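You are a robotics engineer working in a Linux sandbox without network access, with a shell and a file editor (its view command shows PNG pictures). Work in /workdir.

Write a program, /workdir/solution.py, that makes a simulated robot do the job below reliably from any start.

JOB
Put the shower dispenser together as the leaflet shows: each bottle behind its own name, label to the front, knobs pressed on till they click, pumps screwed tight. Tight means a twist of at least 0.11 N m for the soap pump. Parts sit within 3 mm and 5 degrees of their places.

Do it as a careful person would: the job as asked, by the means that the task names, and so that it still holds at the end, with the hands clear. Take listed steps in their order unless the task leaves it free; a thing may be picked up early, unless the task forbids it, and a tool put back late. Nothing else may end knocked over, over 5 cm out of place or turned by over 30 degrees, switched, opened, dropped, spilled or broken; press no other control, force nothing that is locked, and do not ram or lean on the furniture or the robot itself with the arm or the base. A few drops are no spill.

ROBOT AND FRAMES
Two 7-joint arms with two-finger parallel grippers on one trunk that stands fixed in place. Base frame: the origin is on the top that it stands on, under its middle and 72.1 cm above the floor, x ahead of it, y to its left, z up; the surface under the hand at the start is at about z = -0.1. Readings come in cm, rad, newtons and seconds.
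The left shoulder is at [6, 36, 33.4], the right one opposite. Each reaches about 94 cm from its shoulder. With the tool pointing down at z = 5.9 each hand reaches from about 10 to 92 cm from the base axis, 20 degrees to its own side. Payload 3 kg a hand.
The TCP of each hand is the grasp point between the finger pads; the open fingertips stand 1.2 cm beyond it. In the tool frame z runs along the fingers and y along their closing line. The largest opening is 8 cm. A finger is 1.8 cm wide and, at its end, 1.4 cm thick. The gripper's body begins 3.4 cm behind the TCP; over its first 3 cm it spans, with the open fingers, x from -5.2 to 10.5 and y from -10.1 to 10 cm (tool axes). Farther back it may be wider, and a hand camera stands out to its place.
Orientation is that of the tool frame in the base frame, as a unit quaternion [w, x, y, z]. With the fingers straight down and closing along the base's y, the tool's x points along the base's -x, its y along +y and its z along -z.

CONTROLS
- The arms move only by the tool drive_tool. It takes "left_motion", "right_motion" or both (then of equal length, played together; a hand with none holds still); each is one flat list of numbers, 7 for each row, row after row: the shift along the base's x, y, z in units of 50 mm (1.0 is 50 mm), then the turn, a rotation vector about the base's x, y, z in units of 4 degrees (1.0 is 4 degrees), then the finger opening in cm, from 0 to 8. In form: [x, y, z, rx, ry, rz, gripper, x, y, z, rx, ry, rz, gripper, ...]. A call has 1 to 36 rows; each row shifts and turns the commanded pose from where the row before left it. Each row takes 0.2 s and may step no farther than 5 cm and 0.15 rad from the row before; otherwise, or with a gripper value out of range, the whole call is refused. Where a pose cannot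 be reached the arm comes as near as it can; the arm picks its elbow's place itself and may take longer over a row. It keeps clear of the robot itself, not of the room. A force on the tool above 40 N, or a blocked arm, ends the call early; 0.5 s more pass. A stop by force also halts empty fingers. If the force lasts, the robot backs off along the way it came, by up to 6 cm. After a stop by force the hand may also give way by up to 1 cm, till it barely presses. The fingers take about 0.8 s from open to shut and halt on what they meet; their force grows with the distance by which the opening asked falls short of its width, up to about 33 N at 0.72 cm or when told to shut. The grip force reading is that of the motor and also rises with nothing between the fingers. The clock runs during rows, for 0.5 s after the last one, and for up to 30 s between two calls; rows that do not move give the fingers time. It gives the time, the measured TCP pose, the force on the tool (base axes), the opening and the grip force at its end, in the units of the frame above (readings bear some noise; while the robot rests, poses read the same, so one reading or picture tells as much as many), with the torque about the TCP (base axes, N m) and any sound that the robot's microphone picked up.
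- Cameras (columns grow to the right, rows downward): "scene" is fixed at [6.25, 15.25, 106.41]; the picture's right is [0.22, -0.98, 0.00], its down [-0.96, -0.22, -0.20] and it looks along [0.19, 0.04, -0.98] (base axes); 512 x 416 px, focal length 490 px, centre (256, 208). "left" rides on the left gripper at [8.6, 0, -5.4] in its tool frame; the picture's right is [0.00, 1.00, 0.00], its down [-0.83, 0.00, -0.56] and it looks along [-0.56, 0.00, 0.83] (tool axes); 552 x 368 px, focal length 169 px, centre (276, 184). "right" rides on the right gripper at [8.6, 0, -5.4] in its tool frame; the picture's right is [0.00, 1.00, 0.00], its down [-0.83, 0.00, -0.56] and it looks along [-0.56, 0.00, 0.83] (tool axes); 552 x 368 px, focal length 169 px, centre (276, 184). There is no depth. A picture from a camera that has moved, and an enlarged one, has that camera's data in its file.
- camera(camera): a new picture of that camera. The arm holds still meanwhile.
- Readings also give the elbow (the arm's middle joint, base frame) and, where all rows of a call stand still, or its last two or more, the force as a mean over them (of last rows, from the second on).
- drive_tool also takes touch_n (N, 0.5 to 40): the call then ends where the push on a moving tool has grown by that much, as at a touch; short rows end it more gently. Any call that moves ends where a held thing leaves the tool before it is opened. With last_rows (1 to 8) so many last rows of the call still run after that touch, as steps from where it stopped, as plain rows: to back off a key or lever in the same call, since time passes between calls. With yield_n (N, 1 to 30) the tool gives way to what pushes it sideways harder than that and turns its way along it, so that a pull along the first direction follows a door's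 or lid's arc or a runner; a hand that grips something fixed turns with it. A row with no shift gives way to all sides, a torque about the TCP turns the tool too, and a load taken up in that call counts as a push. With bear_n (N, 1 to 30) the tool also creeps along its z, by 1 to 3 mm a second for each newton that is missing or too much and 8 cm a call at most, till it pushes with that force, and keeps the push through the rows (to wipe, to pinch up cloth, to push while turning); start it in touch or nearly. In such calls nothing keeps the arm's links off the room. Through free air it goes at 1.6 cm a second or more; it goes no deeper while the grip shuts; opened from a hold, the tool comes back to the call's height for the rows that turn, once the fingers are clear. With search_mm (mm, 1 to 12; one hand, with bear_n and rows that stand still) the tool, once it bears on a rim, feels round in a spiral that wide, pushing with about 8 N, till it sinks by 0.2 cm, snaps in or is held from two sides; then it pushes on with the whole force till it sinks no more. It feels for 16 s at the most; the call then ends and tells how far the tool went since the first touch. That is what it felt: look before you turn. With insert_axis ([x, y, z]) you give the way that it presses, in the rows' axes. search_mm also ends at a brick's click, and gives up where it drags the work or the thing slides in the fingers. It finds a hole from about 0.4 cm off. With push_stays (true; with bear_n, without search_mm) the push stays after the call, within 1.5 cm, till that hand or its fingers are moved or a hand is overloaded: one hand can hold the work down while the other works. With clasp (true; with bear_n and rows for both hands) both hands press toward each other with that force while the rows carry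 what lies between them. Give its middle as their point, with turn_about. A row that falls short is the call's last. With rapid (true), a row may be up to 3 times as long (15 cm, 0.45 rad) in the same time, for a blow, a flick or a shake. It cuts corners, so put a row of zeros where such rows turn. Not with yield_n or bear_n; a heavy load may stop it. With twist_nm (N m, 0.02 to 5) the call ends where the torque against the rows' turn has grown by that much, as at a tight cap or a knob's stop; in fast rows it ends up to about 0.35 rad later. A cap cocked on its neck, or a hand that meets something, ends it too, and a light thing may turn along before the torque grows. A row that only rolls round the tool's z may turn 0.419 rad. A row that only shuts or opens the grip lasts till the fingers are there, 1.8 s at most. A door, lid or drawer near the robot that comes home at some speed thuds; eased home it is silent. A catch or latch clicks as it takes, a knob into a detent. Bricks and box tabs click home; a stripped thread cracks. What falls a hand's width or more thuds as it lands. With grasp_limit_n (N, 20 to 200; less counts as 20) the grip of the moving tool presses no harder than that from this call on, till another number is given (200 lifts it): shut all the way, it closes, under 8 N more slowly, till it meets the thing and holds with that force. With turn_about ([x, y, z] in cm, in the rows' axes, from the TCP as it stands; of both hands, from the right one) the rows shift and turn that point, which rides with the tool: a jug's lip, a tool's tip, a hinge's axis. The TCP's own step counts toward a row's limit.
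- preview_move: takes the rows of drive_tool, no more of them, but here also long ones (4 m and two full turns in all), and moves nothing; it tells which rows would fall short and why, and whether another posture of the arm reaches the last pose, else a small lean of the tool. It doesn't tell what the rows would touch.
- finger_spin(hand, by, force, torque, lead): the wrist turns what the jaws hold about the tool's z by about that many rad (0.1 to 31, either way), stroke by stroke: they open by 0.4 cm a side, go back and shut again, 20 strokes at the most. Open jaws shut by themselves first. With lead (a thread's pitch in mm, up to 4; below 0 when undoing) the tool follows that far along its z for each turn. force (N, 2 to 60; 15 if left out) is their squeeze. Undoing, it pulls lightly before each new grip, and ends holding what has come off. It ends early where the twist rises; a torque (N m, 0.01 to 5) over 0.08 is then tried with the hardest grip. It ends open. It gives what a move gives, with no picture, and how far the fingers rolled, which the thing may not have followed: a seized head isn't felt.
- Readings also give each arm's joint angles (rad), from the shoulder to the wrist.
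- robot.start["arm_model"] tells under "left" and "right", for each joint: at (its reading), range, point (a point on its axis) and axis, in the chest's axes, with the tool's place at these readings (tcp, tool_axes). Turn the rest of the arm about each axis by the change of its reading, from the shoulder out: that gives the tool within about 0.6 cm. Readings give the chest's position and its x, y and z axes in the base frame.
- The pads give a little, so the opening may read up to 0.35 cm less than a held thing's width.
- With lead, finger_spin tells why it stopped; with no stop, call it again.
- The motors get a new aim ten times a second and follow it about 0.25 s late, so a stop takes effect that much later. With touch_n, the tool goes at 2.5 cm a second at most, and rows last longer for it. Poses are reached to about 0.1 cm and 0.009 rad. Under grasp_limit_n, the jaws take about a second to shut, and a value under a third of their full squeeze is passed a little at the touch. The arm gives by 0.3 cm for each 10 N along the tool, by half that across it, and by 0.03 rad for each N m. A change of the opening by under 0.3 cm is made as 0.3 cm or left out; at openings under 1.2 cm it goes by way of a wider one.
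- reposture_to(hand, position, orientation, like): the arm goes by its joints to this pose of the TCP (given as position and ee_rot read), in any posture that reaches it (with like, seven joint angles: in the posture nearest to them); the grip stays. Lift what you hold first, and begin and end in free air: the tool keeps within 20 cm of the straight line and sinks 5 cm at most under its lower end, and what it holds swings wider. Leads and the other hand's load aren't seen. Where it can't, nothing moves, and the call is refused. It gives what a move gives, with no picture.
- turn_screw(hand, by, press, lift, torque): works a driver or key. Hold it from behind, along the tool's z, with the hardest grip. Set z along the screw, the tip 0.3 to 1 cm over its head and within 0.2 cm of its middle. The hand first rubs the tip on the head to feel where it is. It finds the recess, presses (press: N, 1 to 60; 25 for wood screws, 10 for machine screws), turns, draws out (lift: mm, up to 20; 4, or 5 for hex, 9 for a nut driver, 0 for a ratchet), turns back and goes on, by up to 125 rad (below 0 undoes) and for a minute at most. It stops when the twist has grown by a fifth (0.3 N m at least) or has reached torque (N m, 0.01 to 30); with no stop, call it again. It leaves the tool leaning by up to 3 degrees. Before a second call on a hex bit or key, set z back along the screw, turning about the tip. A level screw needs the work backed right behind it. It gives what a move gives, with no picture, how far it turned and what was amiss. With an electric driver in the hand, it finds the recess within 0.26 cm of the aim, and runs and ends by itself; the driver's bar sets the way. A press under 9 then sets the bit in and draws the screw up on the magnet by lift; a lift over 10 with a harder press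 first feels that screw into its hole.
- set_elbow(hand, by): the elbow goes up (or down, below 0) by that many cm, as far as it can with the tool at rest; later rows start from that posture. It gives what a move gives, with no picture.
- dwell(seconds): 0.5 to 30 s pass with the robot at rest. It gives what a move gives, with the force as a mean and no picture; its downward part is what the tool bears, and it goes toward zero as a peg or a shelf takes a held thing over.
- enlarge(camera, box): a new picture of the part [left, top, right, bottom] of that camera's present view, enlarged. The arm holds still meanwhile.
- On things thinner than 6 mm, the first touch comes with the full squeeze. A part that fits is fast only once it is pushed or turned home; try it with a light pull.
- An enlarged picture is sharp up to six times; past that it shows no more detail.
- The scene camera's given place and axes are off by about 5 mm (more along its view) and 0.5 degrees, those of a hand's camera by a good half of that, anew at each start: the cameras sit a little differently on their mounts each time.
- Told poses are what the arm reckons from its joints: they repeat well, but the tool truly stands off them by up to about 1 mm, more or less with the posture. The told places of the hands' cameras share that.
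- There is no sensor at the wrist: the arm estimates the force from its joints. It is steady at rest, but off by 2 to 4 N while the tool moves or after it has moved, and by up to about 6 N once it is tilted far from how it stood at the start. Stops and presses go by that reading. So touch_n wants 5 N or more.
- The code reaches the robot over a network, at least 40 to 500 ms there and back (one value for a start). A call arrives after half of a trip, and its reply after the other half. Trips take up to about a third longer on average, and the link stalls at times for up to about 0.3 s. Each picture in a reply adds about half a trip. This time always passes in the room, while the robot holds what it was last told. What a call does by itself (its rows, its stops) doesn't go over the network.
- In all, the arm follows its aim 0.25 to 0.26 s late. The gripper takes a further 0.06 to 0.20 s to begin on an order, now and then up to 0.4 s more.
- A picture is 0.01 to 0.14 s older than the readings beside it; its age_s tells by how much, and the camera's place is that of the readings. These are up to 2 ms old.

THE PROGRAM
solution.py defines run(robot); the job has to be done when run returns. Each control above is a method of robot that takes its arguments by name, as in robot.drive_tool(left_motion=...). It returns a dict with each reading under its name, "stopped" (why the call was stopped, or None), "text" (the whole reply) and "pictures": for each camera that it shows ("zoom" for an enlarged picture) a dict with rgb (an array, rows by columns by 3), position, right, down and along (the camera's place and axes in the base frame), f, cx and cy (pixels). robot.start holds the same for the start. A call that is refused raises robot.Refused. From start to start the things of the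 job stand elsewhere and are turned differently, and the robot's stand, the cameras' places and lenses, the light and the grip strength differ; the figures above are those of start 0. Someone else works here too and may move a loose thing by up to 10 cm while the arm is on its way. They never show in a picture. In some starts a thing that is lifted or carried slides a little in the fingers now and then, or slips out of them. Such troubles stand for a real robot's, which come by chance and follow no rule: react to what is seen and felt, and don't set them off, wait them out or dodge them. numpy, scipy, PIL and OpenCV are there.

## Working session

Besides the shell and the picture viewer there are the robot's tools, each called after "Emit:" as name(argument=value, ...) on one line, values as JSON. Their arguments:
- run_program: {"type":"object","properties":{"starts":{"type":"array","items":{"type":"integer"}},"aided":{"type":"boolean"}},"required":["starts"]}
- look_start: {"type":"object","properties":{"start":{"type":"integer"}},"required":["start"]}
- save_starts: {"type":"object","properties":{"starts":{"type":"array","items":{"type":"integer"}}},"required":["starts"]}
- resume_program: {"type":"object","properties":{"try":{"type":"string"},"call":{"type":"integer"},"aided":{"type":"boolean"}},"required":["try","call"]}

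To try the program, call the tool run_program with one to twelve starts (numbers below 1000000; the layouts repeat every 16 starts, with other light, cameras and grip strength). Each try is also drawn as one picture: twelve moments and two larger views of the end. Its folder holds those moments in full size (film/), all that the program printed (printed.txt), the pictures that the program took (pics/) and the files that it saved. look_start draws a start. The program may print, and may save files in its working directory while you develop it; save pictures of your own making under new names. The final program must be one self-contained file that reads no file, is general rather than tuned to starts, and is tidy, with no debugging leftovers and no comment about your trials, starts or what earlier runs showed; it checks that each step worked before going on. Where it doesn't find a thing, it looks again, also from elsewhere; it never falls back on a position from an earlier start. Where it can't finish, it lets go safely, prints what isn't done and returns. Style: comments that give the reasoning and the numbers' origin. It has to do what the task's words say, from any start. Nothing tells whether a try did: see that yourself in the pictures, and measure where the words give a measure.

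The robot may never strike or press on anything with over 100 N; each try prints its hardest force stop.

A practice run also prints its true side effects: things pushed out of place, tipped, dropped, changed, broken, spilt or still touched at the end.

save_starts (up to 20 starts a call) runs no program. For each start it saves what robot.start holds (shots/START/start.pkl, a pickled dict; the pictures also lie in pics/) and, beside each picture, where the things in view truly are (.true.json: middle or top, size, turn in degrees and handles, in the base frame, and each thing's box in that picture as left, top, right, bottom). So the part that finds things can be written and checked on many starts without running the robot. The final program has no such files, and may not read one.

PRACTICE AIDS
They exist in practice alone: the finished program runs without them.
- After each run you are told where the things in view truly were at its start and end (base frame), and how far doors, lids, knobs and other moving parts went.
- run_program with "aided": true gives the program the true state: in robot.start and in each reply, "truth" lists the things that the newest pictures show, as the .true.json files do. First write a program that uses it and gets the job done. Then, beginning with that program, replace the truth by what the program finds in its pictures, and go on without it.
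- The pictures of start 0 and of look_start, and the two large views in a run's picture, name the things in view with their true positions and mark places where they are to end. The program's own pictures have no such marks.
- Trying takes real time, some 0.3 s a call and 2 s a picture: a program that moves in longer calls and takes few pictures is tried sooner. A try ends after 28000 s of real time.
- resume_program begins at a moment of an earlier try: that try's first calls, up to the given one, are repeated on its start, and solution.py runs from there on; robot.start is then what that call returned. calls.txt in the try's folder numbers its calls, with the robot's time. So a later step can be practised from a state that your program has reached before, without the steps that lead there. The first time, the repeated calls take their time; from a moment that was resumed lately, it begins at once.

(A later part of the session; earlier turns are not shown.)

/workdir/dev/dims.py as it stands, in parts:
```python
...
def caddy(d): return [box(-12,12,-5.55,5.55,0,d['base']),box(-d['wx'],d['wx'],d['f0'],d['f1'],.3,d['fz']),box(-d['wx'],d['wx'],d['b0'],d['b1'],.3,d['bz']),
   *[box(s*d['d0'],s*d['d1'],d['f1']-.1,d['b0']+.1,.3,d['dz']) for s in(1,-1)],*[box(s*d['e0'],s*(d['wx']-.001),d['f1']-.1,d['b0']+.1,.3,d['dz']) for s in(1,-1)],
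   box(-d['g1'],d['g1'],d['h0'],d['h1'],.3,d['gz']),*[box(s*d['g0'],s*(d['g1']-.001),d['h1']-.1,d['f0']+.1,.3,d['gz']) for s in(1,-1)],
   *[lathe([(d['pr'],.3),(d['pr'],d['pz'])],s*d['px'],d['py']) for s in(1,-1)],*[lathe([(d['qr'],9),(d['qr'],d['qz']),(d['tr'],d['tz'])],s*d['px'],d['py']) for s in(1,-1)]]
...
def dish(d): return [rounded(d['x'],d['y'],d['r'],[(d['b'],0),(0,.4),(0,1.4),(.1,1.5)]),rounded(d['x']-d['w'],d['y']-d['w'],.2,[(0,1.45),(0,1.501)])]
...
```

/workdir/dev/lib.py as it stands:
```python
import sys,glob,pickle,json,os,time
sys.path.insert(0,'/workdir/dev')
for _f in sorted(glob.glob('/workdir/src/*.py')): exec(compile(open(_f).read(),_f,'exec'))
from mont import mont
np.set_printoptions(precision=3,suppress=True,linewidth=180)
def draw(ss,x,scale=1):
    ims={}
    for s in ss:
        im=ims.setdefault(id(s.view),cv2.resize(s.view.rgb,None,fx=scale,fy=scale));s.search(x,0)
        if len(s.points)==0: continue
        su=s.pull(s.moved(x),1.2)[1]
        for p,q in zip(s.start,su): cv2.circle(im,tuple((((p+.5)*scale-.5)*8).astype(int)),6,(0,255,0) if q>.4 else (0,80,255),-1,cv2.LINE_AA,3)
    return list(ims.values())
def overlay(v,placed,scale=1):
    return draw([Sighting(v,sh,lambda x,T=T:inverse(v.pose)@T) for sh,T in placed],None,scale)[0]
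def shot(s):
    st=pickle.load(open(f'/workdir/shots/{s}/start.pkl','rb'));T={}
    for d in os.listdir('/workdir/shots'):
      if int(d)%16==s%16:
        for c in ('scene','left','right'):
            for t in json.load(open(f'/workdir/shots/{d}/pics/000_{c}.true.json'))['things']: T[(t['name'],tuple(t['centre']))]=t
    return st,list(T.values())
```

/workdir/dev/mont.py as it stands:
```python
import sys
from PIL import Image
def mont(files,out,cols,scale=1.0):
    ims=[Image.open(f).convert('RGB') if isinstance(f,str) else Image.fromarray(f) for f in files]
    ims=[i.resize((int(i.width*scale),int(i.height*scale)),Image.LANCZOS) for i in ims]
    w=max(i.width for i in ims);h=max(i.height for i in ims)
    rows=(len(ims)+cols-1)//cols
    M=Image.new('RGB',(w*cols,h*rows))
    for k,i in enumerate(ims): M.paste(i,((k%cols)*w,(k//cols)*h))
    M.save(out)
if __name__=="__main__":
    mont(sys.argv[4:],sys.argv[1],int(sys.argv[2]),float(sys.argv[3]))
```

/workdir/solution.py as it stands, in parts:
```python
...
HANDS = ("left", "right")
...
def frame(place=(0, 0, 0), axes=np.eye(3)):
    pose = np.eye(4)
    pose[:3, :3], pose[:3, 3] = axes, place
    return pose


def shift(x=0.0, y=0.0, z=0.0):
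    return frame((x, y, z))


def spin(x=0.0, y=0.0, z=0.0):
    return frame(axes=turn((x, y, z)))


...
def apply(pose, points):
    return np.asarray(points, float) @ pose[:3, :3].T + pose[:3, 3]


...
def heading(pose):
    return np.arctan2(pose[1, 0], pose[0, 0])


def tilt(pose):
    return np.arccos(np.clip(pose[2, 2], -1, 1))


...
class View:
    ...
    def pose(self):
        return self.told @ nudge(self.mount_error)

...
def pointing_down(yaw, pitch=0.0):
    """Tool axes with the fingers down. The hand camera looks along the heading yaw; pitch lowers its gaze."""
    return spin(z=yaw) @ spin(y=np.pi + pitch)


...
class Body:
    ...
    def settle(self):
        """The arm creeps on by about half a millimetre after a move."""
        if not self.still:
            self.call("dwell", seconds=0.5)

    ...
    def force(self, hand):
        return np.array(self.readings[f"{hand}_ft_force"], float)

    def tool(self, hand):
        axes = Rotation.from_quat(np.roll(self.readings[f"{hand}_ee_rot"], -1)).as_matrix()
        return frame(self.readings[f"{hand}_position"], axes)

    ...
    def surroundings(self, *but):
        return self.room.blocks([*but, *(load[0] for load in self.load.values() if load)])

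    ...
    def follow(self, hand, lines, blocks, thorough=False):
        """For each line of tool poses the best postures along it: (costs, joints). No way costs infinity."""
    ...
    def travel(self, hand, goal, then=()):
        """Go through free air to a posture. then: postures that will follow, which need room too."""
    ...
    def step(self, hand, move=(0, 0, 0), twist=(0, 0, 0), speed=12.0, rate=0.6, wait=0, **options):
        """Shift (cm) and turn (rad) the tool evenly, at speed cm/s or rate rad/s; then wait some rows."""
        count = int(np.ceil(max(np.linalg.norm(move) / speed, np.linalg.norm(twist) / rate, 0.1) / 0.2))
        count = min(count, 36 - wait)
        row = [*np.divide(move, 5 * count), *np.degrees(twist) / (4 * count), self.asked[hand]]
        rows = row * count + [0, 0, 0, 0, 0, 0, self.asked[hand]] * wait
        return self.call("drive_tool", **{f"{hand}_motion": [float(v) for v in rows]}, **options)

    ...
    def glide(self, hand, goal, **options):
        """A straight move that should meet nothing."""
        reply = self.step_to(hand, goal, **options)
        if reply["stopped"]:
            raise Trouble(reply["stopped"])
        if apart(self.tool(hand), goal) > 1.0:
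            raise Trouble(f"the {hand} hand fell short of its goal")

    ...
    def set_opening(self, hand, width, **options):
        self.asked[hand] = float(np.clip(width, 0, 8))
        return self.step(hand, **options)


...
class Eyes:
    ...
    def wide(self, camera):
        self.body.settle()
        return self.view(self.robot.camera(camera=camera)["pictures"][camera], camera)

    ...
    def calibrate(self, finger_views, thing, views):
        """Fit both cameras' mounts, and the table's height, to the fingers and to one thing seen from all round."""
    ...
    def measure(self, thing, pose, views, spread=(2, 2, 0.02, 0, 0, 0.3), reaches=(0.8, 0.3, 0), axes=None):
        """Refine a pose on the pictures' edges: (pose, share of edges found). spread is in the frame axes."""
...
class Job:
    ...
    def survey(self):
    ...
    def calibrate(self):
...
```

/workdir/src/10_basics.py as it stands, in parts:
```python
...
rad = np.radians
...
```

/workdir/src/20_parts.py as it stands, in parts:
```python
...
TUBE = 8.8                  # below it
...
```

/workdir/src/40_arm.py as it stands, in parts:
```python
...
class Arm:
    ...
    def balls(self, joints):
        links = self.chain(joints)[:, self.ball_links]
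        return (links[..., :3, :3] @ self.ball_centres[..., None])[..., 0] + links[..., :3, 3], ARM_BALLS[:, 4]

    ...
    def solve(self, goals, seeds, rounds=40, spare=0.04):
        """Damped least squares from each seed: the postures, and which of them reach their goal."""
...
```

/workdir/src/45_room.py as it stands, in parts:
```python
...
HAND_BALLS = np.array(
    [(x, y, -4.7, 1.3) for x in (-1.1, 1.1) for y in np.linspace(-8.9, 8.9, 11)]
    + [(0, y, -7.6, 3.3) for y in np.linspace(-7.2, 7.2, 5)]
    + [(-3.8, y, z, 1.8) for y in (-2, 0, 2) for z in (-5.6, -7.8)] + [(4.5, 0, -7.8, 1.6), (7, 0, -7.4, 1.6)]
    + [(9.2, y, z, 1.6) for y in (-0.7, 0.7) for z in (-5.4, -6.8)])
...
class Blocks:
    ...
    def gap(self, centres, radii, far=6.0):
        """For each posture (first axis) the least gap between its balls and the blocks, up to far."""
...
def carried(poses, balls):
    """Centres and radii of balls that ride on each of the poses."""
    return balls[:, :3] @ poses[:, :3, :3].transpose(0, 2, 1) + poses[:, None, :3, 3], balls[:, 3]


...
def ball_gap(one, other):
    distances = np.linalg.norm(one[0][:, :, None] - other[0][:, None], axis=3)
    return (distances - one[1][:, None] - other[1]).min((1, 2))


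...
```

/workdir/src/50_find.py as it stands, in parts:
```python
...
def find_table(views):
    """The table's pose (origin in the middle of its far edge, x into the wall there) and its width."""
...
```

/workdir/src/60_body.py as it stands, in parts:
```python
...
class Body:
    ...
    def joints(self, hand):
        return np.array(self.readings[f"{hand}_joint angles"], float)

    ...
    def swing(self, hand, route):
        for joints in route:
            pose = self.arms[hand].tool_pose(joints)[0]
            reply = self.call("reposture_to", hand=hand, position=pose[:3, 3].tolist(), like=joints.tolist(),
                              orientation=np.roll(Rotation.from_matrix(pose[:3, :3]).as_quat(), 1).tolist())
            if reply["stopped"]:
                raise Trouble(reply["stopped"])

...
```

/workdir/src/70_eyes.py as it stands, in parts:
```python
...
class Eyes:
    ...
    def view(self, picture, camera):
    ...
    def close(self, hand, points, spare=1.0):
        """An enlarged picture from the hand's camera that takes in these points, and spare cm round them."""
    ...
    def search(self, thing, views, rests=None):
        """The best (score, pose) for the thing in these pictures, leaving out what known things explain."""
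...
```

View /workdir/tmp/m.png

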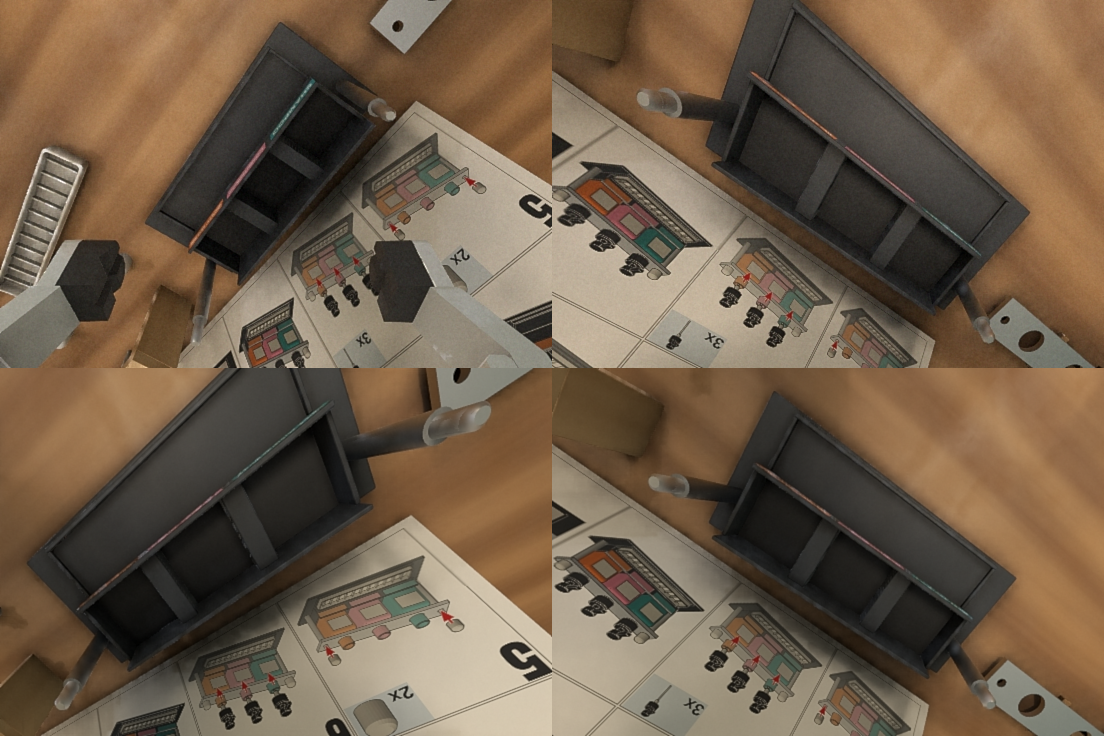

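View /workdir/tmp/m2.png

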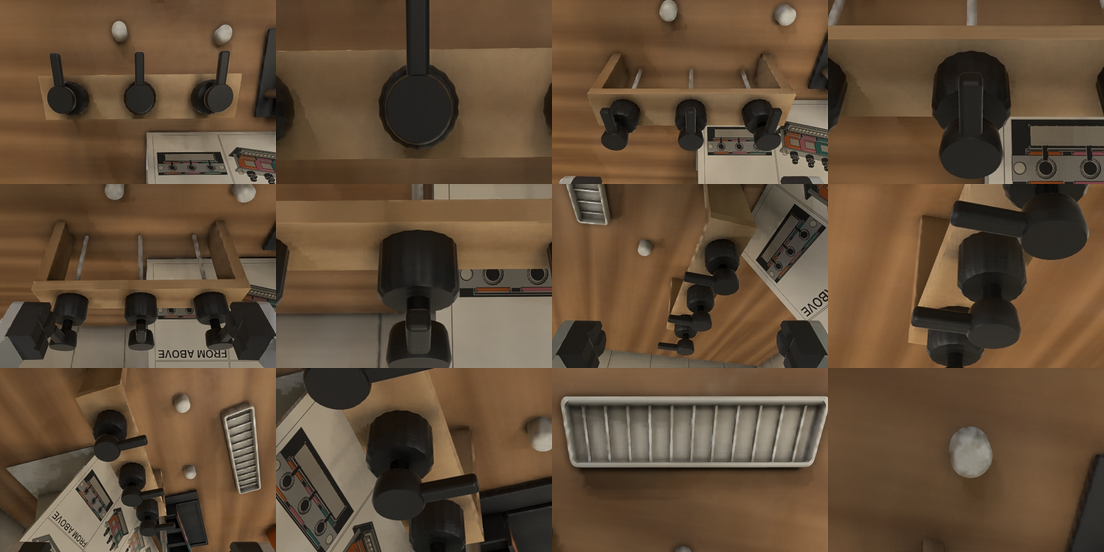

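```bash
cd /workdir && cat > dev/hook.py <<'EOF'
# ---- development hooks (never in the final file)
import pickle, time, sys
np.set_printoptions(precision=2,suppress=True,linewidth=200)
def dump(name,obj): pickle.dump(obj,open(name,'wb'))
def raw(v): return dict(rgb=v.rgb,f=v.f,cx=v.centre[0]+.5,cy=v.centre[1]+.5,position=v.told[:3,3],right=v.told[:3,0],down=v.told[:3,1],along=v.told[:3,2],camera=v.camera,opening=v.opening,robot=np.packbits(v.robot),cal=v.mount_error.copy())
def P(T): return 'None' if T is None else f"[{T[0,3]:.2f} {T[1,3]:.2f} {T[2,3]:.2f} yaw {np.degrees(heading(T)):.1f} tilt {np.degrees(tilt(T)):.1f}]"
class Proxy:
    """counts calls; keeps the first start on resume"""
    def __init__(s,robot,start=None,n=0):
        s._r=robot; s.start=start or robot.start; s.Refused=robot.Refused; s.n=n; s.log=open('trace.txt','w')
    def __getattr__(s,k):
        def f(**a):
            s.n+=1
            try: r=getattr(s._r,k)(**a)
            except s.Refused as e:
                print(s.n,k,'REFUSED',e,file=s.log,flush=True); raise
            h=a.get('hand') or ('left' if 'left_motion' in a else 'right')
            b={x:(np.round(np.reshape(v,(-1,7)).sum(0)[:6]*[5,5,5,4,4,4],2).tolist(),len(v)//7,v[-1]) if 'motion' in x else np.round(v,2).tolist() if isinstance(v,list) else v for x,v in a.items() if x not in('like','orientation')}
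            rest=' | '.join(l for l in r['text'].split('\n') if not l.startswith(('left_','right_','chest','t:','truth')))[:400] if k not in('camera','enlarge') else ''
            print(s.n,r.get('t'),k,b,'->',r.get(h+'_position'),'F',r.get(h+'_ft_force'),'M',r.get(h+'_ft_torque'),'w',r.get(h+'_gripper_width'),r.get(h+'_grasp_force'),rest,file=s.log,flush=True)
            return r
        return f
def checkpoint(j,name):
    ts=j.room.things
    dump(f'ck_{name}.pkl',dict(n=j.robot.n,start={k:v for k,v in j.robot.start.items() if k!='truth'},cal=j.eyes.mount_error,asked=j.body.asked,readings={k:v for k,v in j.body.readings.items() if k not in('pictures','truth')},
        things=[{k:([ts.index(b) for b in v] if k=='bearers' else v) for k,v in vars(t).items() if k in('pose','fitted','bearers','seat','facing')} for t in ts],
        room={k:v for k,v in vars(j.room).items() if k!='things'},load={h:l and (ts.index(l[0]),l[1]) for h,l in j.body.load.items()}))
    print('checkpoint',name,'call',j.robot.n)
def restore(robot,path):
    c=pickle.load(open(path,'rb'));j=Job(Proxy(robot,c['start'],c['n']));ts=j.room.things
    for t,d in zip(ts,c['things']):
        for k,v in d.items(): setattr(t,k,[ts[i] for i in v] if k=='bearers' else v)
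    vars(j.room).update(c['room']);j.body.asked=c['asked'];j.body.readings.update(c['readings']);j.body.readings.update(robot.start)
    for h in HANDS:
        j.eyes.mount_error[h][:]=c['cal'][h];l=c['load'][h];j.body.load[h]=l and (ts[l[0]],l[1])
    return j
EOF
cat > dev/build.sh <<'EOF'
#!/bin/bash
# usage: dev/build.sh [dev run file]   (no argument: the final program)
cd /workdir
if [ -z "$1" ]; then cat src/*.py > solution.py; else cat src/*.py dev/hook.py "$@" > solution.py; fi
python -m py_compile solution.py && wc -l solution.py
EOF
chmod +x dev/build.sh
cat > dev/r1.py <<'EOF'
def run(robot):
    j=Job(Proxy(robot));j.survey();j.calibrate()
    j.room.level=j.caddy.pose[2,3]
    print(j.eyes.mount_error,P(j.caddy.pose))
    for t in j.parts:
        t.pose=j.eyes.measure(t,shift(z=j.room.level)@t.pose,j.views)[0];print(t.name,P(t.pose))
    j.rack.pose=shift(*np.mean([p.pose[:2,3] for p in j.pumps],0),j.room.level)@spin(z=heading(j.room.table)-np.pi/2)
    checkpoint(j,'a')
    b=j.body;h='right'
    def go(T):
        c,q=b.follow(h,[[T]],b.surroundings());print(c);b.travel(h,q[0,0])
    def probe(name,X,yaw,top):
        T=frame(X)@pointing_down(yaw)
        go(shift(z=15)@T);b.set_opening(h,0,wait=3)
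        b.glide(h,shift(z=top+1.2+.6)@T,wait=2);f0=b.force(h)
        r=b.step(h,(0,0,-top-1),speed=.5,touch_n=5);b.settle()
        print(name,'tip z',b.tool(h)[2,3]-1.2,b.force(h)-f0,r['stopped']);j.eyes.wide(h);b.step(h,(0,0,6))
    d=j.dish.pose
    probe('dish mid',d[:3,3],heading(d),1.5)
    probe('dish off',apply(d,(.8,0,0)),heading(d),1.5)
    probe('table',apply(d,(0,-5,0))+(0,-7,0),heading(d),0)
    c=j.caddy.pose
    probe('caddy floor',apply(c,(0,-3.4,0)),heading(c)+np.pi/2,.6)
    probe('caddy lip',apply(c,(0,-5.4,0)),heading(c)+np.pi,1.0)
EOF
dev/build.sh dev/r1.py
```

```text
1331 solution.py
```

Emit:
run_program(starts=[2], aided=true)

```text
start 2: the program crashed; ended at 52 s after 35 calls; force stops 0; side effects: none; picture: runs/010_start2/film.png
truly, at the start (base frame, cm): dispenser caddy middle [40.7, -19.9, 5.7], turned -82.0 degrees; drip dish middle [29.3, -40.5, 0.4], turned -75.0 degrees; shampoo bottle middle [23.4, 5.8, 5.6], turned -66.0 degrees; conditioner bottle middle [26.1, 17.1, 5.6], turned -66.0 degrees; body wash bottle middle [15.9, -12.8, 5.6], turned -105.0 degrees; locking bar middle [39.6, 8.2, 1.0], turned -84.0 degrees; lock knob middle [38.3, -38.4, 0.7], turned -95.0 degrees; lock knob middle [39.3, -51.8, 0.7], turned -117.0 degrees; soap pump middle [44.9, -41.6, 6.9], turned -84.0 degrees; soap pump middle [45.7, -48.5, 6.9], turned -84.0 degrees; soap pump middle [46.4, -55.5, 6.9], turned -84.0 degrees; leaflet middle [59.2, -25.0, 12.9], turned -84.0 degrees
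truly, at the end (base frame, cm): dispenser caddy middle [40.7, -19.9, 5.7], turned -82.0 degrees; drip dish middle [29.3, -40.5, 0.4], turned -75.0 degrees; shampoo bottle middle [23.4, 5.8, 5.6], turned -66.0 degrees; conditioner bottle middle [26.1, 17.1, 5.6], turned -66.0 degrees; body wash bottle middle [15.9, -12.8, 5.6], turned -105.0 degrees; locking bar middle [39.6, 8.2, 1.0], turned -84.0 degrees; lock knob middle [38.3, -38.4, 0.7], turned -95.0 degrees; lock knob middle [39.3, -51.8, 0.7], turned -117.0 degrees; soap pump middle [44.9, -41.6, 6.9], turned -84.0 degrees; soap pump middle [45.7, -48.5, 6.9], turned -84.0 degrees; soap pump middle [46.4, -55.5, 6.9], turned -84.0 degrees; leaflet middle [59.2, -25.0, 12.9], turned -84.0 degrees
0.7830232868173257
{'left': array([ 0.25,  0.21, -0.3 ,  0.  , -0.  , -0.  ]), 'right': array([-0.01,  0.09,  0.67,  0.  , -0.01,  0.  ]), 'scene': array([0., 0., 0., 0., 0., 0.])} [40.71 -19.87 -0.17 yaw -81.5 tilt 0.0]
teal bottle [23.54 5.83 -0.19 yaw 21.0 tilt 0.0]
pink bottle [26.13 17.04 -0.17 yaw 23.7 tilt 0.0]
orange bottle [15.91 -12.78 -0.21 yaw 74.8 tilt 0.0]
locking bar [39.57 8.23 0.74 yaw 96.3 tilt 0.0]
drip dish [29.45 -40.49 -0.16 yaw 105.4 tilt 0.0]
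pump [47.38 -55.34 9.22 yaw -86.5 tilt 0.0]
pump [46.63 -48.38 9.22 yaw -84.9 tilt 0.0]
pump [45.84 -41.44 9.23 yaw 172.0 tilt 0.0]
knob [38.29 -38.37 -0.17 yaw -2.0 tilt 0.0]
knob [39.12 -51.79 -0.17 yaw 0.9 tilt 0.0]
checkpoint a call 34
[inf]
Traceback (most recent call last):
  File "solution.py", line 1326, in run
    probe('dish mid',d[:3,3],heading(d),1.5)
    ~~~~~^^^^^^^^^^^^^^^^^^^^^^^^^^^^^^^^^^^
  File "solution.py", line 1321, in probe
    go(shift(z=15)@T);b.set_opening(h,0,wait=3)
    ~~^^^^^^^^^^^^^^^
  File "solution.py", line 1318, in go
    c,q=b.follow(h,[[T]],b.surroundings());print(c);b.travel(h,q[0,0])
                                                    ~~~~~~~~^^^^^^^^^^
  File "solution.py", line 1006, in travel
    self.swing(hand, route)
    ~~~~~~~~~~^^^^^^^^^^^^^
  File "solution.py", line 971, in swing
    reply = self.call("reposture_to", hand=hand, position=pose[:3, 3].tolist(), like=joints.tolist(),
  File "solution.py", line 810, in call
    raise Trouble(f"{control} was refused: {refusal}") from None
<run_path>.Trouble: reposture_to was refused: it found no way there; nothing moved
```

```bash
cd /workdir && python - <<'EOF'
s=open('dev/r1.py').read()
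i=s.index("    b=j.body")
t="def run(robot):\n    j=restore(robot,'/workdir/runs/010_start2/ck_a.pkl')\n"+s[i:]
t=t.replace("c,q=b.follow(h,[[T]],b.surroundings());print(c);b.travel(h,q[0,0])","c,q=b.follow(h,[[T],[T@spin(z=np.pi)]],b.surroundings());print(c);k=c.argmin();assert np.isfinite(c[k]);b.travel(h,q[k,0]);return spin(z=np.pi*k)")
t=t.replace("go(shift(z=15)@T);","T=T@go(shift(z=15)@T);")
open('dev/r2.py','w').write(t)
EOF
dev/build.sh dev/r2.py; python -c "
import pickle
s=pickle.load(open('shots/2/start.pkl','rb'));print(s['arm_model']['left']['range'],s['arm_model']['right']['range'])"
```

```text
1325 solution.py
[[-2.86234, 2.86234], [-1.72788, 1.72788], [-2.86234, 2.86234], [0.10472, 3.03687], [-2.86234, 2.86234], [-0.57596, 3.12414], [-3.64774, 2.07694]] [[-2.86234, 2.86234], [-1.72788, 1.72788], [-2.86234, 2.86234], [0.10472, 3.03687], [-2.86234, 2.86234], [-0.57596, 3.12414], [-3.64774, 2.07694]]
```

Emit:
resume_program(try="010_start2", call=34)

```text
start 2: the program crashed; ended at 50 s after 0 calls; force stops 0; side effects: none; picture: runs/011_start2/film.png
truly, at the start (base frame, cm): dispenser caddy middle [40.7, -19.9, 5.7], turned -82.0 degrees; drip dish middle [29.3, -40.5, 0.4], turned -75.0 degrees; shampoo bottle middle [23.4, 5.8, 5.6], turned -66.0 degrees; conditioner bottle middle [26.1, 17.1, 5.6], turned -66.0 degrees; body wash bottle middle [15.9, -12.8, 5.6], turned -105.0 degrees; locking bar middle [39.6, 8.2, 1.0], turned -84.0 degrees; lock knob middle [38.3, -38.4, 0.7], turned -95.0 degrees; lock knob middle [39.3, -51.8, 0.7], turned -117.0 degrees; soap pump middle [44.9, -41.6, 6.9], turned -84.0 degrees; soap pump middle [45.7, -48.5, 6.9], turned -84.0 degrees; soap pump middle [46.4, -55.5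, 6.9], turned -84.0 degrees; leaflet middle [59.2, -25.0, 12.9], turned -84.0 degrees
truly, at the end (base frame, cm): dispenser caddy middle [40.7, -19.9, 5.7], turned -82.0 degrees; drip dish middle [29.3, -40.5, 0.4], turned -75.0 degrees; shampoo bottle middle [23.4, 5.8, 5.6], turned -66.0 degrees; conditioner bottle middle [26.1, 17.1, 5.6], turned -66.0 degrees; body wash bottle middle [15.9, -12.8, 5.6], turned -105.0 degrees; locking bar middle [39.6, 8.2, 1.0], turned -84.0 degrees; lock knob middle [38.3, -38.4, 0.7], turned -95.0 degrees; lock knob middle [39.3, -51.8, 0.7], turned -117.0 degrees; soap pump middle [44.9, -41.6, 6.9], turned -84.0 degrees; leaflet middle [59.2, -25.0, 12.9], turned -84.0 degrees
[inf inf]
Traceback (most recent call last):
  File "solution.py", line 1320, in run
    probe('dish mid',d[:3,3],heading(d),1.5)
    ~~~~~^^^^^^^^^^^^^^^^^^^^^^^^^^^^^^^^^^^
  File "solution.py", line 1315, in probe
    T=T@go(shift(z=15)@T);b.set_opening(h,0,wait=3)
        ~~^^^^^^^^^^^^^^^
  File "solution.py", line 1312, in go
    c,q=b.follow(h,[[T],[T@spin(z=np.pi)]],b.surroundings());print(c);k=c.argmin();assert np.isfinite(c[k]);b.travel(h,q[k,0]);return spin(z=np.pi*k)
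                                                                                          ~~~~~~~~~~~^^^^^^
AssertionError
```

```bash
cd /workdir && cat > dev/fake.py <<'EOF'
from lib import *
class Fake:
    class Refused(Exception): pass
    def __init__(s,st): s.start=st
def true_pose(t):
    T=shift(t['centre'][0],t['centre'][1],t['foot_top_z'][0])@spin(z=rad(t['yaw']))
    return T@shift(0,1,TUBE) if 'pump' in t['name'] else T
def fake_job(s):
    st,T=shot(s);j=Job(Fake(st))
    first=[j.eyes.view(p,c) for c,p in st['pictures'].items()]
    j.room.table,j.room.width=find_table(first)
    by=lambda n:[true_pose(t) for t in T if n in t['name']]
    for n,ts in (('caddy',[j.caddy]),('leaflet',[j.leaflet]),('dish',[j.dish]),('shampoo',j.bottles[:1]),('condi',j.bottles[1:2]),('body',j.bottles[2:]),('bar',[j.bar]),('knob',j.knobs),('pump',j.pumps)):
        for t,p in zip(ts,by(n)): t.pose=p
    j.room.level=j.caddy.pose[2,3];j.room.unseen=0
    j.rack.pose=shift(*np.mean([p.pose[:2,3] for p in j.pumps],0),j.room.level)@spin(z=heading(j.pumps[0].pose))
    return j
EOF
cat > dev/t3.py <<'EOF'
from fake import *
for s in range(16):
    j=fake_job(s);b=j.body;t0=time.time();out=[]
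    for t in [j.dish,*j.knobs]:
        if t.pose is None: continue
        blocks=b.surroundings(t)
        for pitch in ((0,),(.35,-.35),(.7,-.7)):
            if t is j.dish: holds=[shift(x,0,1.7)@pointing_down(y,p) for x in (0,3.5,-3.5,7,-7) for y in (0,np.pi) for p in pitch]
            else: holds=[shift(0,0,1.5)@pointing_down(y,p) for y in rad(np.arange(0,360,30)) for p in pitch]
            r=[]
            for h in HANDS:
                c,q=b.follow(h,[[shift(z=u)@t.pose@g for u in (0,4,8)] for g in holds],blocks,True);r.append(f"{np.isfinite(c).sum()}/{c.min():.1f}")
            out.append(','.join(r))
        out.append('|')
    print(s,' '.join(out),round(time.time()-t0,1))
EOF
python dev/t3.py
```

```text
0 9/1.8,10/0.2 18/1.1,20/0.1 6/0.5,10/0.6 | 12/0.7,12/0.1 24/0.1,24/0.1 20/0.2,19/0.1 | 0/inf,0/inf 8/0.9,8/0.8 7/0.4,8/0.5 | 1.8
1 9/0.3,10/0.1 19/0.2,20/0.1 16/0.2,18/0.1 | 0/inf,0/inf 8/1.9,8/1.3 10/1.4,9/0.2 | 0/inf,0/inf 14/0.6,14/0.2 13/0.4,13/0.2 | 1.7
2 4/0.1,10/3.3 8/0.1,20/1.1 10/0.1,18/0.3 | 0/inf,0/inf 6/0.2,8/2.2 6/0.2,8/1.9 | 0/inf,0/inf 0/inf,6/1.3 0/inf,8/0.7 | 1.9
3 0/inf,6/2.8 0/inf,12/0.3 0/inf,10/0.1 | 0/inf,12/4.0 0/inf,12/2.0 4/1.7,9/0.7 | 0/inf,0/inf 0/inf,10/0.8 0/inf,10/0.6 | 1.9
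4 0/inf,3/5.1 0/inf,6/2.1 0/inf,8/0.2 | 6/0.2,0/inf 10/0.1,4/5.6 8/0.5,8/1.0 | 0/inf,0/inf 0/inf,12/3.1 2/0.8,6/1.6 | 1.9
5 0/inf,7/3.0 0/inf,11/0.7 0/inf,10/0.2 | 0/inf,0/inf 4/0.5,1/4.4 2/1.4,0/inf | 0/inf,0/inf 4/0.4,1/4.6 2/1.4,0/inf | 1.8
6 0/inf,4/4.3 4/1.1,8/1.8 4/1.3,8/0.2 | 0/inf,0/inf 6/1.1,6/3.9 6/0.7,4/4.2 | 0/inf,0/inf 4/1.0,6/4.0 3/1.1,4/2.7 | 1.8
7 0/inf,0/inf 0/inf,2/3.7 0/inf,6/0.8 | 0/inf,0/inf 4/1.6,4/6.9 2/0.2,2/4.5 | 0/inf,11/4.1 0/inf,10/3.0 0/inf,6/1.2 | 2.0
8 6/0.6,0/inf 12/0.3,18/4.7 10/0.9,16/2.1 | 0/inf,0/inf 10/0.1,10/2.2 8/0.2,8/1.2 | 0/inf,0/inf 0/inf,10/2.3 2/1.0,8/1.5 | 2.0
9 4/0.1,10/1.5 5/0.9,19/0.3 5/1.4,16/0.2 | 0/inf,0/inf 6/0.9,6/1.5 4/1.5,6/0.9 | 0/inf,12/0.8 4/1.5,14/0.4 2/2.4,12/0.4 | 2.0
10 0/inf,0/inf 0/inf,2/7.1 0/inf,4/1.8 | 0/inf,0/inf 10/0.7,10/3.4 4/0.5,6/1.3 | 0/inf,0/inf 2/1.6,6/3.5 4/1.3,6/2.5 | 1.9
11 2/0.1,0/inf 4/0.2,2/5.7 4/1.1,4/1.3 | 11/1.6,12/4.2 10/0.2,12/3.2 4/0.6,5/1.9 | 0/inf,12/3.8 0/inf,16/1.8 1/2.2,10/0.6 | 2.0
12 2/1.4,0/inf 0/inf,2/6.2 0/inf,4/2.0 | 12/0.1,12/4.0 20/0.1,16/2.7 6/0.2,6/2.7 | 0/inf,0/inf 4/1.6,11/3.5 2/2.1,8/0.6 | 2.0
13 0/inf,6/4.0 0/inf,10/1.9 0/inf,12/0.3 | 12/2.2,12/4.4 8/0.2,8/3.5 2/0.5,5/3.4 | 12/1.1,12/3.8 12/0.1,8/3.3 4/0.8,7/2.6 | 2.0
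14 0/inf,5/3.9 2/1.1,8/1.1 2/5.3,10/0.1 | 12/1.8,12/4.4 12/0.1,9/4.0 2/1.2,3/5.1 | 0/inf,0/inf 0/inf,10/1.9 0/inf,10/0.9 | 1.8
15 0/inf,1/5.1 2/3.4,4/4.9 0/inf,4/1.3 | 0/inf,0/inf 2/3.5,12/1.9 4/0.4,10/0.9 | 0/inf,0/inf 0/inf,4/1.5 0/inf,10/0.6 | 1.4
```

```bash
cd /workdir && sed -i "s/b.surroundings());print(c)/b.surroundings(),True);print(c)/" dev/r2.py && sed -i "s/probe('table',apply(d,(0,-5,0))+(0,-7,0)/probe('table',np.array([26,-22,d[2,3]])/" dev/r2.py && dev/build.sh dev/r2.py
```

```text
1325 solution.py
```

Emit:
resume_program(try="010_start2", call=34)

```text
start 2: the program ran to its end; ended at 121 s after 37 calls; force stops 0; side effects: none; picture: runs/012_start2/film.png
truly, at the start (base frame, cm): dispenser caddy middle [40.7, -19.9, 5.7], turned -82.0 degrees; drip dish middle [29.3, -40.5, 0.4], turned -75.0 degrees; shampoo bottle middle [23.4, 5.8, 5.6], turned -66.0 degrees; conditioner bottle middle [26.1, 17.1, 5.6], turned -66.0 degrees; body wash bottle middle [15.9, -12.8, 5.6], turned -105.0 degrees; locking bar middle [39.6, 8.2, 1.0], turned -84.0 degrees; lock knob middle [38.3, -38.4, 0.7], turned -95.0 degrees; lock knob middle [39.3, -51.8, 0.7], turned -117.0 degrees; soap pump middle [44.9, -41.6, 6.9], turned -84.0 degrees; soap pump middle [45.7, -48.5, 6.9], turned -84.0 degrees; soap pump middle [46.4, -55.5, 6.9], turned -84.0 degrees; leaflet middle [59.2, -25.0, 12.9], turned -84.0 degrees
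truly, at the end (base frame, cm): dispenser caddy middle [40.7, -19.9, 5.7], turned -82.0 degrees; drip dish middle [29.3, -40.5, 0.4], turned -75.0 degrees; shampoo bottle middle [23.4, 5.8, 5.6], turned -66.0 degrees; conditioner bottle middle [26.1, 17.1, 5.6], turned -66.0 degrees; body wash bottle middle [15.9, -12.8, 5.6], turned -105.0 degrees; locking bar middle [39.6, 8.2, 1.0], turned -84.0 degrees; lock knob middle [38.3, -38.4, 0.7], turned -95.0 degrees; leaflet middle [59.2, -25.0, 12.9], turned -84.0 degrees
[6.57 6.8 ]
dish mid tip z 2.59 [-0.1 -0.3 -0.5] None
[6.23 7.02]
dish off tip z 2.74 [ 0.2  0.5 -0.4] None
[6.68 7.35]
table tip z 0.3800000000000001 [-0.5 -0.8  0.7] None
[0.76 0.91]
caddy floor tip z 0.5 [-0.6 -1.  -0.4] stopped in row 9 (right hand): the force on the tool changed by as much as was asked; the commanded pose now lies on the row's line, as far along as the tool got
[1.18 1.2 ]
caddy lip tip z 1.01 [-0.7 -0.3  0. ] stopped in row 6 (right hand): the force on the tool changed by as much as was asked; the commanded pose now lies on the row's line, as far along as the tool got
```

```bash
cd /workdir && cut -c1-520 runs/012_start2/trace.txt | sed -n '1,8p;18,32p'
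```

```text
35 52.1 reposture_to {'hand': 'right', 'position': [59.58, -37.37, 46.65]} -> [59.58, -37.34, 46.61] F [3.1, 1.8, -1.9] M [-0.08, 0.13, -0.24] w 8.0 0.1 
36 55.5 reposture_to {'hand': 'right', 'position': [29.45, -40.49, 14.84]} -> [29.4, -40.53, 14.84] F [2.6, 1.4, -1.4] M [-0.27, 0.3, -0.01] w 8.0 0.0 
37 57.8 drive_tool {'right_motion': ([0.0, 0.0, 0.0, 0.0, 0.0, 0.0], 4, 0.0)} -> [29.43, -40.52, 14.84] F [2.6, 1.3, -1.5] M [-0.25, 0.29, -0.01] w 0.0 24.4 right joints allow a turn about the tool's z of: [1.571, -4.363]
38 59.7 drive_tool {'right_motion': ([0.02, 0.03, -11.7, -0.16, -0.02, 0.17], 7, 0.0)} -> [29.47, -40.46, 3.83] F [2.6, 1.9, 0.6] M [-0.03, 0.3, -0.06] w 0.0 23.5 right hand out of reach, approached as far as the arm can: row 5 (row 5: the arm would meet the robot's body; short by 0.7 cm and 0.0 rad) | right joints allow a turn about the tool's z of: [0.0, -3.142]
39 65.4 drive_tool {'right_motion': ([0.0, 0.0, -2.5, 0.0, 0.0, 0.0], 25, 0.0), 'touch_n': 5} -> [29.5, -40.47, 3.79] F [2.4, 1.6, 0.1] M [-0.31, 0.34, 0.04] w 0.0 23.8 right joints allow a turn about the tool's z of: [0.0, -3.142]
40 66.6 dwell {'seconds': 0.5} -> [29.5, -40.47, 3.79] F [2.5, 1.6, 0.1] M [-0.31, 0.36, 0.04] w 0.0 24.1 
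41 None camera {'camera': 'right'} -> None F None M None w None None 
42 68.4 drive_tool {'right_motion': ([0.0, 0.0, 6.0, 0.0, 0.0, 0.0], 3, 0.0)} -> [29.55, -40.48, 9.88] F [2.0, -0.3, -1.7] M [0.09, 0.22, -0.2] w 0.0 23.9 right joints allow a turn about the tool's z of: [2.094, -4.363]
52 88.8 drive_tool {'right_motion': ([-0.03, 0.0, -13.17, 0.14, 0.18, -0.15], 8, 0.0)} -> [25.99, -21.99, 2.21] F [2.1, 1.2, 0.1] M [-0.16, 0.26, 0.05] w 0.0 23.5 right hand out of reach, approached as far as the arm can: row 6 (row 6: joint 3 at its end (1 is at the shoulder); short by 0.6 cm and 0.0 rad) | right joints allow a turn about the tool's z of: [1.745, -4.538]
53 91.5 drive_tool {'right_motion': ([0.0, 0.0, -1.0, 0.0, 0.0, 0.0], 10, 0.0), 'touch_n': 5} -> [26.2, -22.26, 1.58] F [1.9, 0.4, 0.8] M [-0.05, 0.23, -0.03] w 0.0 23.6 right joints allow a turn about the tool's z of: [1.571, -4.189]
54 92.7 dwell {'seconds': 0.5} -> [26.19, -22.26, 1.58] F [1.6, 0.4, 0.8] M [-0.12, 0.2, -0.02] w 0.0 24.0 
55 None camera {'camera': 'right'} -> None F None M None w None None 
56 94.4 drive_tool {'right_motion': ([0.0, 0.0, 6.0, 0.0, 0.0, 0.0], 3, 0.0)} -> [26.13, -22.26, 7.56] F [0.8, 0.4, -0.3] M [0.05, 0.16, -0.14] w 0.0 24.1 right joints allow a turn about the tool's z of: [1.396, -5.061]
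57 99.2 reposture_to {'hand': 'right', 'position': [37.35, -20.38, 14.83]} -> [37.37, -20.38, 14.82] F [1.2, -0.8, 0.5] M [0.11, 0.28, 0.13] w 0.0 23.9 
58 100.7 drive_tool {'right_motion': ([0.0, 0.0, 0.0, 0.0, 0.0, 0.0], 4, 0.0)} -> [37.38, -20.39, 14.82] F [1.2, -0.9, 0.4] M [0.14, 0.29, 0.13] w 0.0 23.8 right joints allow a turn about the tool's z of: [1.92, -4.712]
59 103.0 drive_tool {'right_motion': ([-0.03, 0.02, -12.59, 0.11, 0.12, -0.08], 8, 0.0)} -> [37.29, -20.35, 2.23] F [2.5, 1.4, 0.0] M [0.01, 0.32, 0.03] w 0.0 23.9 right joints allow a turn about the tool's z of: [2.618, -4.887]
60 105.4 drive_tool {'right_motion': ([0.0, 0.0, -1.6, 0.0, 0.0, 0.0], 16, 0.0), 'touch_n': 5} -> [37.35, -20.35, 1.7] F [1.6, 0.4, 0.1] M [0.0, 0.37, 0.11] w 0.0 24.0 right joints allow a turn about the tool's z of: [2.618, -4.887] | stopped in row 9 (right hand): the force on the tool changed by as much as was asked; the commanded pose now lies on the row's line, as far along as the tool got
61 106.6 dwell {'seconds': 0.5} -> [37.35, -20.35, 1.7] F [1.9, 0.4, -0.4] M [0.02, 0.37, 0.11] w 0.0 23.9 
62 None camera {'camera': 'right'} -> None F None M None w None None 
63 108.3 drive_tool {'right_motion': ([0.0, 0.0, 6.0, 0.0, 0.0, 0.0], 3, 0.0)} -> [37.34, -20.41, 7.68] F [0.3, 1.0, -0.6] M [-0.27, -0.08, -0.11] w 0.0 23.9 right joints allow a turn about the tool's z of: [1.92, -4.014]
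64 110.1 reposture_to {'hand': 'right', 'position': [36.75, -17.77, 13.19]} -> [36.72, -17.74, 13.2] F [1.9, 1.1, -0.1] M [-0.09, 0.32, -0.04] w 0.0 23.5 
65 112.2 reposture_to {'hand': 'right', 'position': [35.37, -20.67, 14.83]} -> [35.32, -20.7, 14.87] F [0.8, 1.3, 0.4] M [-0.18, 0.1, 0.11] w 0.0 24.0 
66 113.9 drive_tool {'right_motion': ([0.0, 0.0, 0.0, 0.0, 0.0, 0.0], 4, 0.0)} -> [35.34, -20.7, 14.87] F [1.1, 1.1, 0.4] M [-0.16, 0.13, 0.11] w 0.0 24.4 right joints allow a turn about the tool's z of: [4.014, -3.142]
```

```bash
cd /workdir && cat > dev/r2.py <<'EOF'
def run(robot):
    j=restore(robot,'/workdir/runs/010_start2/ck_a.pkl')
    b=j.body;h='left'
    def go(T):
        c,q=b.follow(h,[[T],[T@spin(z=np.pi)]],b.surroundings(),True);print(c);k=c.argmin();assert np.isfinite(c[k]);b.travel(h,q[k,0]);return spin(z=np.pi*k)
    def probe(name,X,yaw,top):
        T=frame(X)@pointing_down(yaw)
        T=T@go(shift(z=7)@T);b.set_opening(h,0,wait=3)
        b.glide(h,shift(z=top+1.2+.6)@T,wait=2);f0=b.force(h)
        r=b.step(h,(0,0,-top-1),speed=.5,touch_n=5);b.settle()
        print(name,'tip z',b.tool(h)[2,3]-1.2-X[2],b.force(h)-f0,r['stopped']);j.eyes.close(h,[X],3);b.step(h,(0,0,6))
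    d=j.dish.pose
    probe('dish mid',apply(d,(6.2,0,0)),heading(d),1.5)
    probe('dish off',apply(d,(7,0,0)),heading(d),1.5)
    probe('dish rim',apply(d,(7,1.8,0)),heading(d),1.5)
    probe('table',apply(d,(13,1.8,0)),heading(d),0)
EOF
dev/build.sh dev/r2.py
```

```text
1323 solution.py
```

Emit:
resume_program(try="010_start2", call=34)

```text
start 2: the program crashed; ended at 82 s after 18 calls; force stops 0; side effects: none; picture: runs/013_start2/film.png
truly, at the start (base frame, cm): dispenser caddy middle [40.7, -19.9, 5.7], turned -82.0 degrees; drip dish middle [29.3, -40.5, 0.4], turned -75.0 degrees; shampoo bottle middle [23.4, 5.8, 5.6], turned -66.0 degrees; conditioner bottle middle [26.1, 17.1, 5.6], turned -66.0 degrees; body wash bottle middle [15.9, -12.8, 5.6], turned -105.0 degrees; locking bar middle [39.6, 8.2, 1.0], turned -84.0 degrees; lock knob middle [38.3, -38.4, 0.7], turned -95.0 degrees; lock knob middle [39.3, -51.8, 0.7], turned -117.0 degrees; soap pump middle [44.9, -41.6, 6.9], turned -84.0 degrees; soap pump middle [45.7, -48.5, 6.9], turned -84.0 degrees; soap pump middle [46.4, -55.5, 6.9], turned -84.0 degrees; leaflet middle [59.2, -25.0, 12.9], turned -84.0 degrees
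truly, at the end (base frame, cm): dispenser caddy middle [40.7, -19.9, 5.7], turned -82.0 degrees; drip dish middle [29.4, -40.6, 0.4], turned -75.0 degrees; shampoo bottle middle [23.4, 5.8, 5.6], turned -66.0 degrees; conditioner bottle middle [26.1, 17.1, 5.6], turned -66.0 degrees; body wash bottle middle [15.9, -12.8, 5.6], turned -105.0 degrees; locking bar middle [39.6, 8.2, 1.0], turned -84.0 degrees; lock knob middle [38.3, -38.4, 0.7], turned -95.0 degrees; soap pump middle [44.9, -41.6, 6.9], turned -84.0 degrees; soap pump middle [45.7, -48.5, 6.9], turned -84.0 degrees; soap pump middle [46.4, -55.5, 6.9], turned -84.0 degrees; leaflet middle [59.2, -25.0, 12.9], turned -84.0 degrees
[0.32 0.11]
dish mid tip z 0.2808538151884341 [ 0.5  1.3 -1.3] stopped in row 23 (left hand): the force on the tool changed by as much as was asked; the commanded pose now lies on the row's line, as far along as the tool got
[0.32 0.  ]
dish off tip z 0.2808538151884341 [ 1.7 -0.4  1.7] stopped in row 21 (left hand): the force on the tool changed by as much as was asked; the commanded pose now lies on the row's line, as far along as the tool got
[0.71 0.4 ]
Traceback (most recent call last):
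  File "solution.py", line 1322, in run
    probe('dish rim',apply(d,(7,1.8,0)),heading(d),1.5)
    ~~~~~^^^^^^^^^^^^^^^^^^^^^^^^^^^^^^^^^^^^^^^^^^^^^^
  File "solution.py", line 1315, in probe
    T=T@go(shift(z=7)@T);b.set_opening(h,0,wait=3)
        ~~^^^^^^^^^^^^^^
  File "solution.py", line 1312, in go
    c,q=b.follow(h,[[T],[T@spin(z=np.pi)]],b.surroundings(),True);print(c);k=c.argmin();assert np.isfinite(c[k]);b.travel(h,q[k,0]);return spin(z=np.pi*k)
                                                                                                                 ~~~~~~~~^^^^^^^^^^
  File "solution.py", line 1006, in travel
    self.swing(hand, route)
    ~~~~~~~~~~^^^^^^^^^^^^^
  File "solution.py", line 971, in swing
    reply = self.call("reposture_to", hand=hand, position=pose[:3, 3].tolist(), like=joints.tolist(),
  File "solution.py", line 810, in call
    raise Trouble(f"{control} was refused: {refusal}") from None
<run_path>.Trouble: reposture_to was refused: it found no way there; nothing moved
```

```bash
cd /workdir && cut -c1-420 runs/013_start2/trace.txt | tail -9; ls runs/013_start2/pics/*.png; python dev/mont.py tmp/m.png 2 1 runs/013_start2/pics/*zoom.png
```

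```text
44 69.4 reposture_to {'hand': 'left', 'position': [27.59, -33.74, 6.84]} -> [27.58, -33.75, 6.9] F [-0.1, -1.1, 0.4] M [0.2, -0.05, 0.0] w 0.0 23.9 
45 70.9 drive_tool {'left_motion': ([0.0, 0.0, 0.0, 0.0, 0.0, 0.0], 4, 0.0)} -> [27.57, -33.73, 6.85] F [-0.2, -1.3, 0.5] M [0.22, -0.07, 0.0] w 0.0 23.3 left joints allow a turn about the tool's z of: [4.014, -2.269]
46 72.4 drive_tool {'left_motion': ([0.02, -0.01, -3.71, -0.02, 0.16, -0.15], 4, 0.0)} -> [27.6, -33.77, 3.13] F [-0.8, 0.6, -1.8] M [-0.02, -0.18, 0.09] w 0.0 24.3 left joints allow a turn about the tool's z of: [4.014, -2.269]
47 77.3 drive_tool {'left_motion': ([0.0, 0.0, -2.5, 0.0, 0.0, 0.0], 25, 0.0), 'touch_n': 5} -> [27.66, -33.81, 1.32] F [0.8, 0.2, 0.1] M [-0.09, 0.11, 0.2] w 0.0 24.4 left joints allow a turn about the tool's z of: [4.014, -2.269] | stopped in row 21 (left hand): the force on the tool changed by as much as was asked; the commanded pose now lies on the row's line, as far along as the tool got
48 78.6 dwell {'seconds': 0.5} -> [54.82, -18.32, 34.06] F [0.5, 0.3, -1.3] M [-0.01, 0.01, -0.1] w 8.0 0.0 
49 None enlarge {'camera': 'left', 'box': [201, 184, 343, 279]} -> None F None M None w None None 
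50 80.3 drive_tool {'left_motion': ([0.0, 0.0, 6.0, 0.0, 0.0, 0.0], 3, 0.0)} -> [27.64, -33.76, 7.3] F [-2.3, -0.1, -1.3] M [-0.21, -0.18, 0.08] w 0.0 23.8 left joints allow a turn about the tool's z of: [4.014, -2.269]
51 82.1 reposture_to {'hand': 'right', 'position': [54.85, -18.21, 34.0]} -> [54.85, -18.22, 33.94] F [0.9, -0.1, -1.2] M [0.02, 0.08, 0.04] w 8.0 0.1 
52 reposture_to REFUSED it found no way there; nothing moved
runs/013_start2/pics/042_zoom.png
runs/013_start2/pics/051_zoom.png
runs/013_start2/pics/061_zoom.png
```

View /workdir/tmp/m.png

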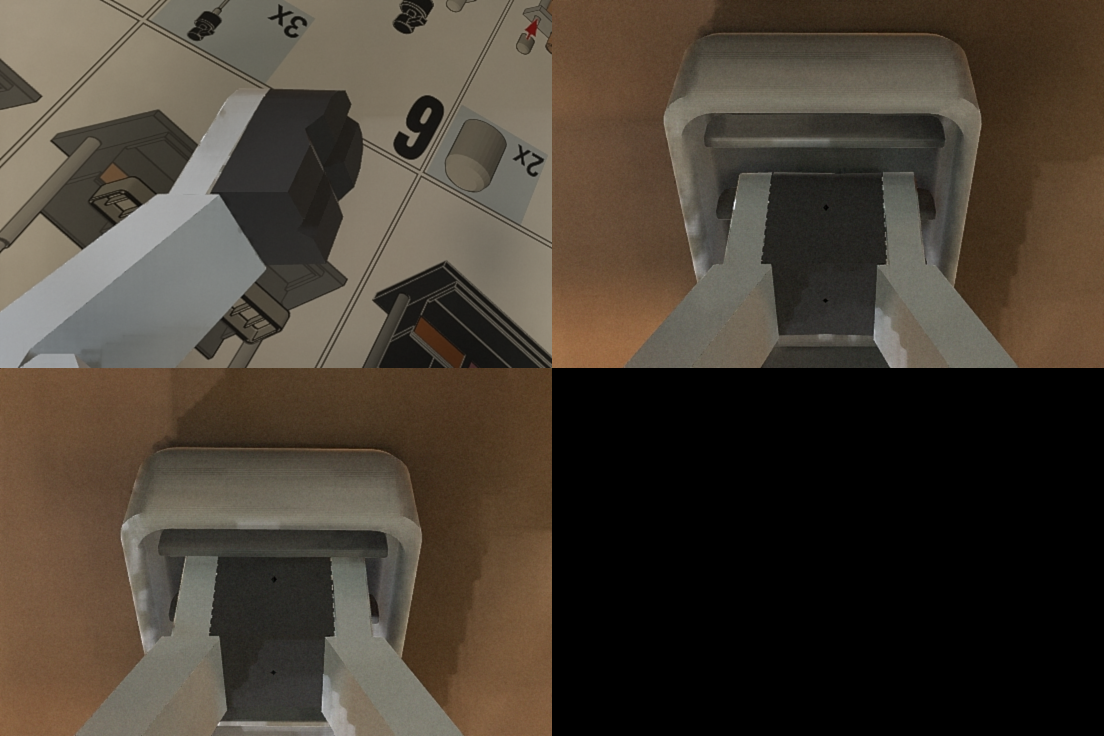

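```bash
cd /workdir && sed -i "s/print(s.n,k,'REFUSED',e,/print(s.n,k,'REFUSED',e,{x:np.round(v,2).tolist() if isinstance(v,list) else v for x,v in a.items() if 'motion' not in x},/" dev/hook.py && cat > dev/r2.py <<'EOF'
import re
def run(robot):
    j=restore(robot,'/workdir/runs/010_start2/ck_a.pkl')
    b=j.body;h='left';b.asked[h]=0
    def gaps(T):
        q,ok=b.arms[h].solve(T,[b.joints(h)]);c,r=b.arms[h].balls(q)
        return 'hand',b.fixed_blocks.gap(*carried(T[None],HAND_BALLS)),'arm',b.fixed_blocks.gap(c[:,7:],r[7:]),'other',ball_gap(b.balls(h,q),b.balls('right'))
    def pre(d):
        t=j.robot.preview_move(left_motion=[float(v) for v in [*np.array(d)*.06,0,0,0,0]]*36)['text']
        m=re.search(r'row (\d+)',t);n=int(m.group(1)) if m else 36
        print(P(b.tool(h)),d,t[:200],gaps(frame(np.array(d)*.3*n)@b.tool(h)))
    def rep(d):
        T0=b.tool(h)
        for k in range(1,14):
            T=frame(np.array(d)*.6*k)@T0;q,ok=b.arms[h].solve(T,[b.joints(h)])
            try: b.swing(h,q);print('  ok',k,gaps(T))
            except Trouble as e: print('  refused',k,gaps(T));break
        b.glide(h,T0)
    pre((-1,0,0));rep((-1,0,0))
    b.step(h,(0,5,8));pre((-1,0,0));rep((-1,0,0))
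    b.step(h,(-3,30,-8));pre((-1,0,0));rep((-1.3,0,0))
EOF
dev/build.sh dev/r2.py
```

```text
1328 solution.py
```

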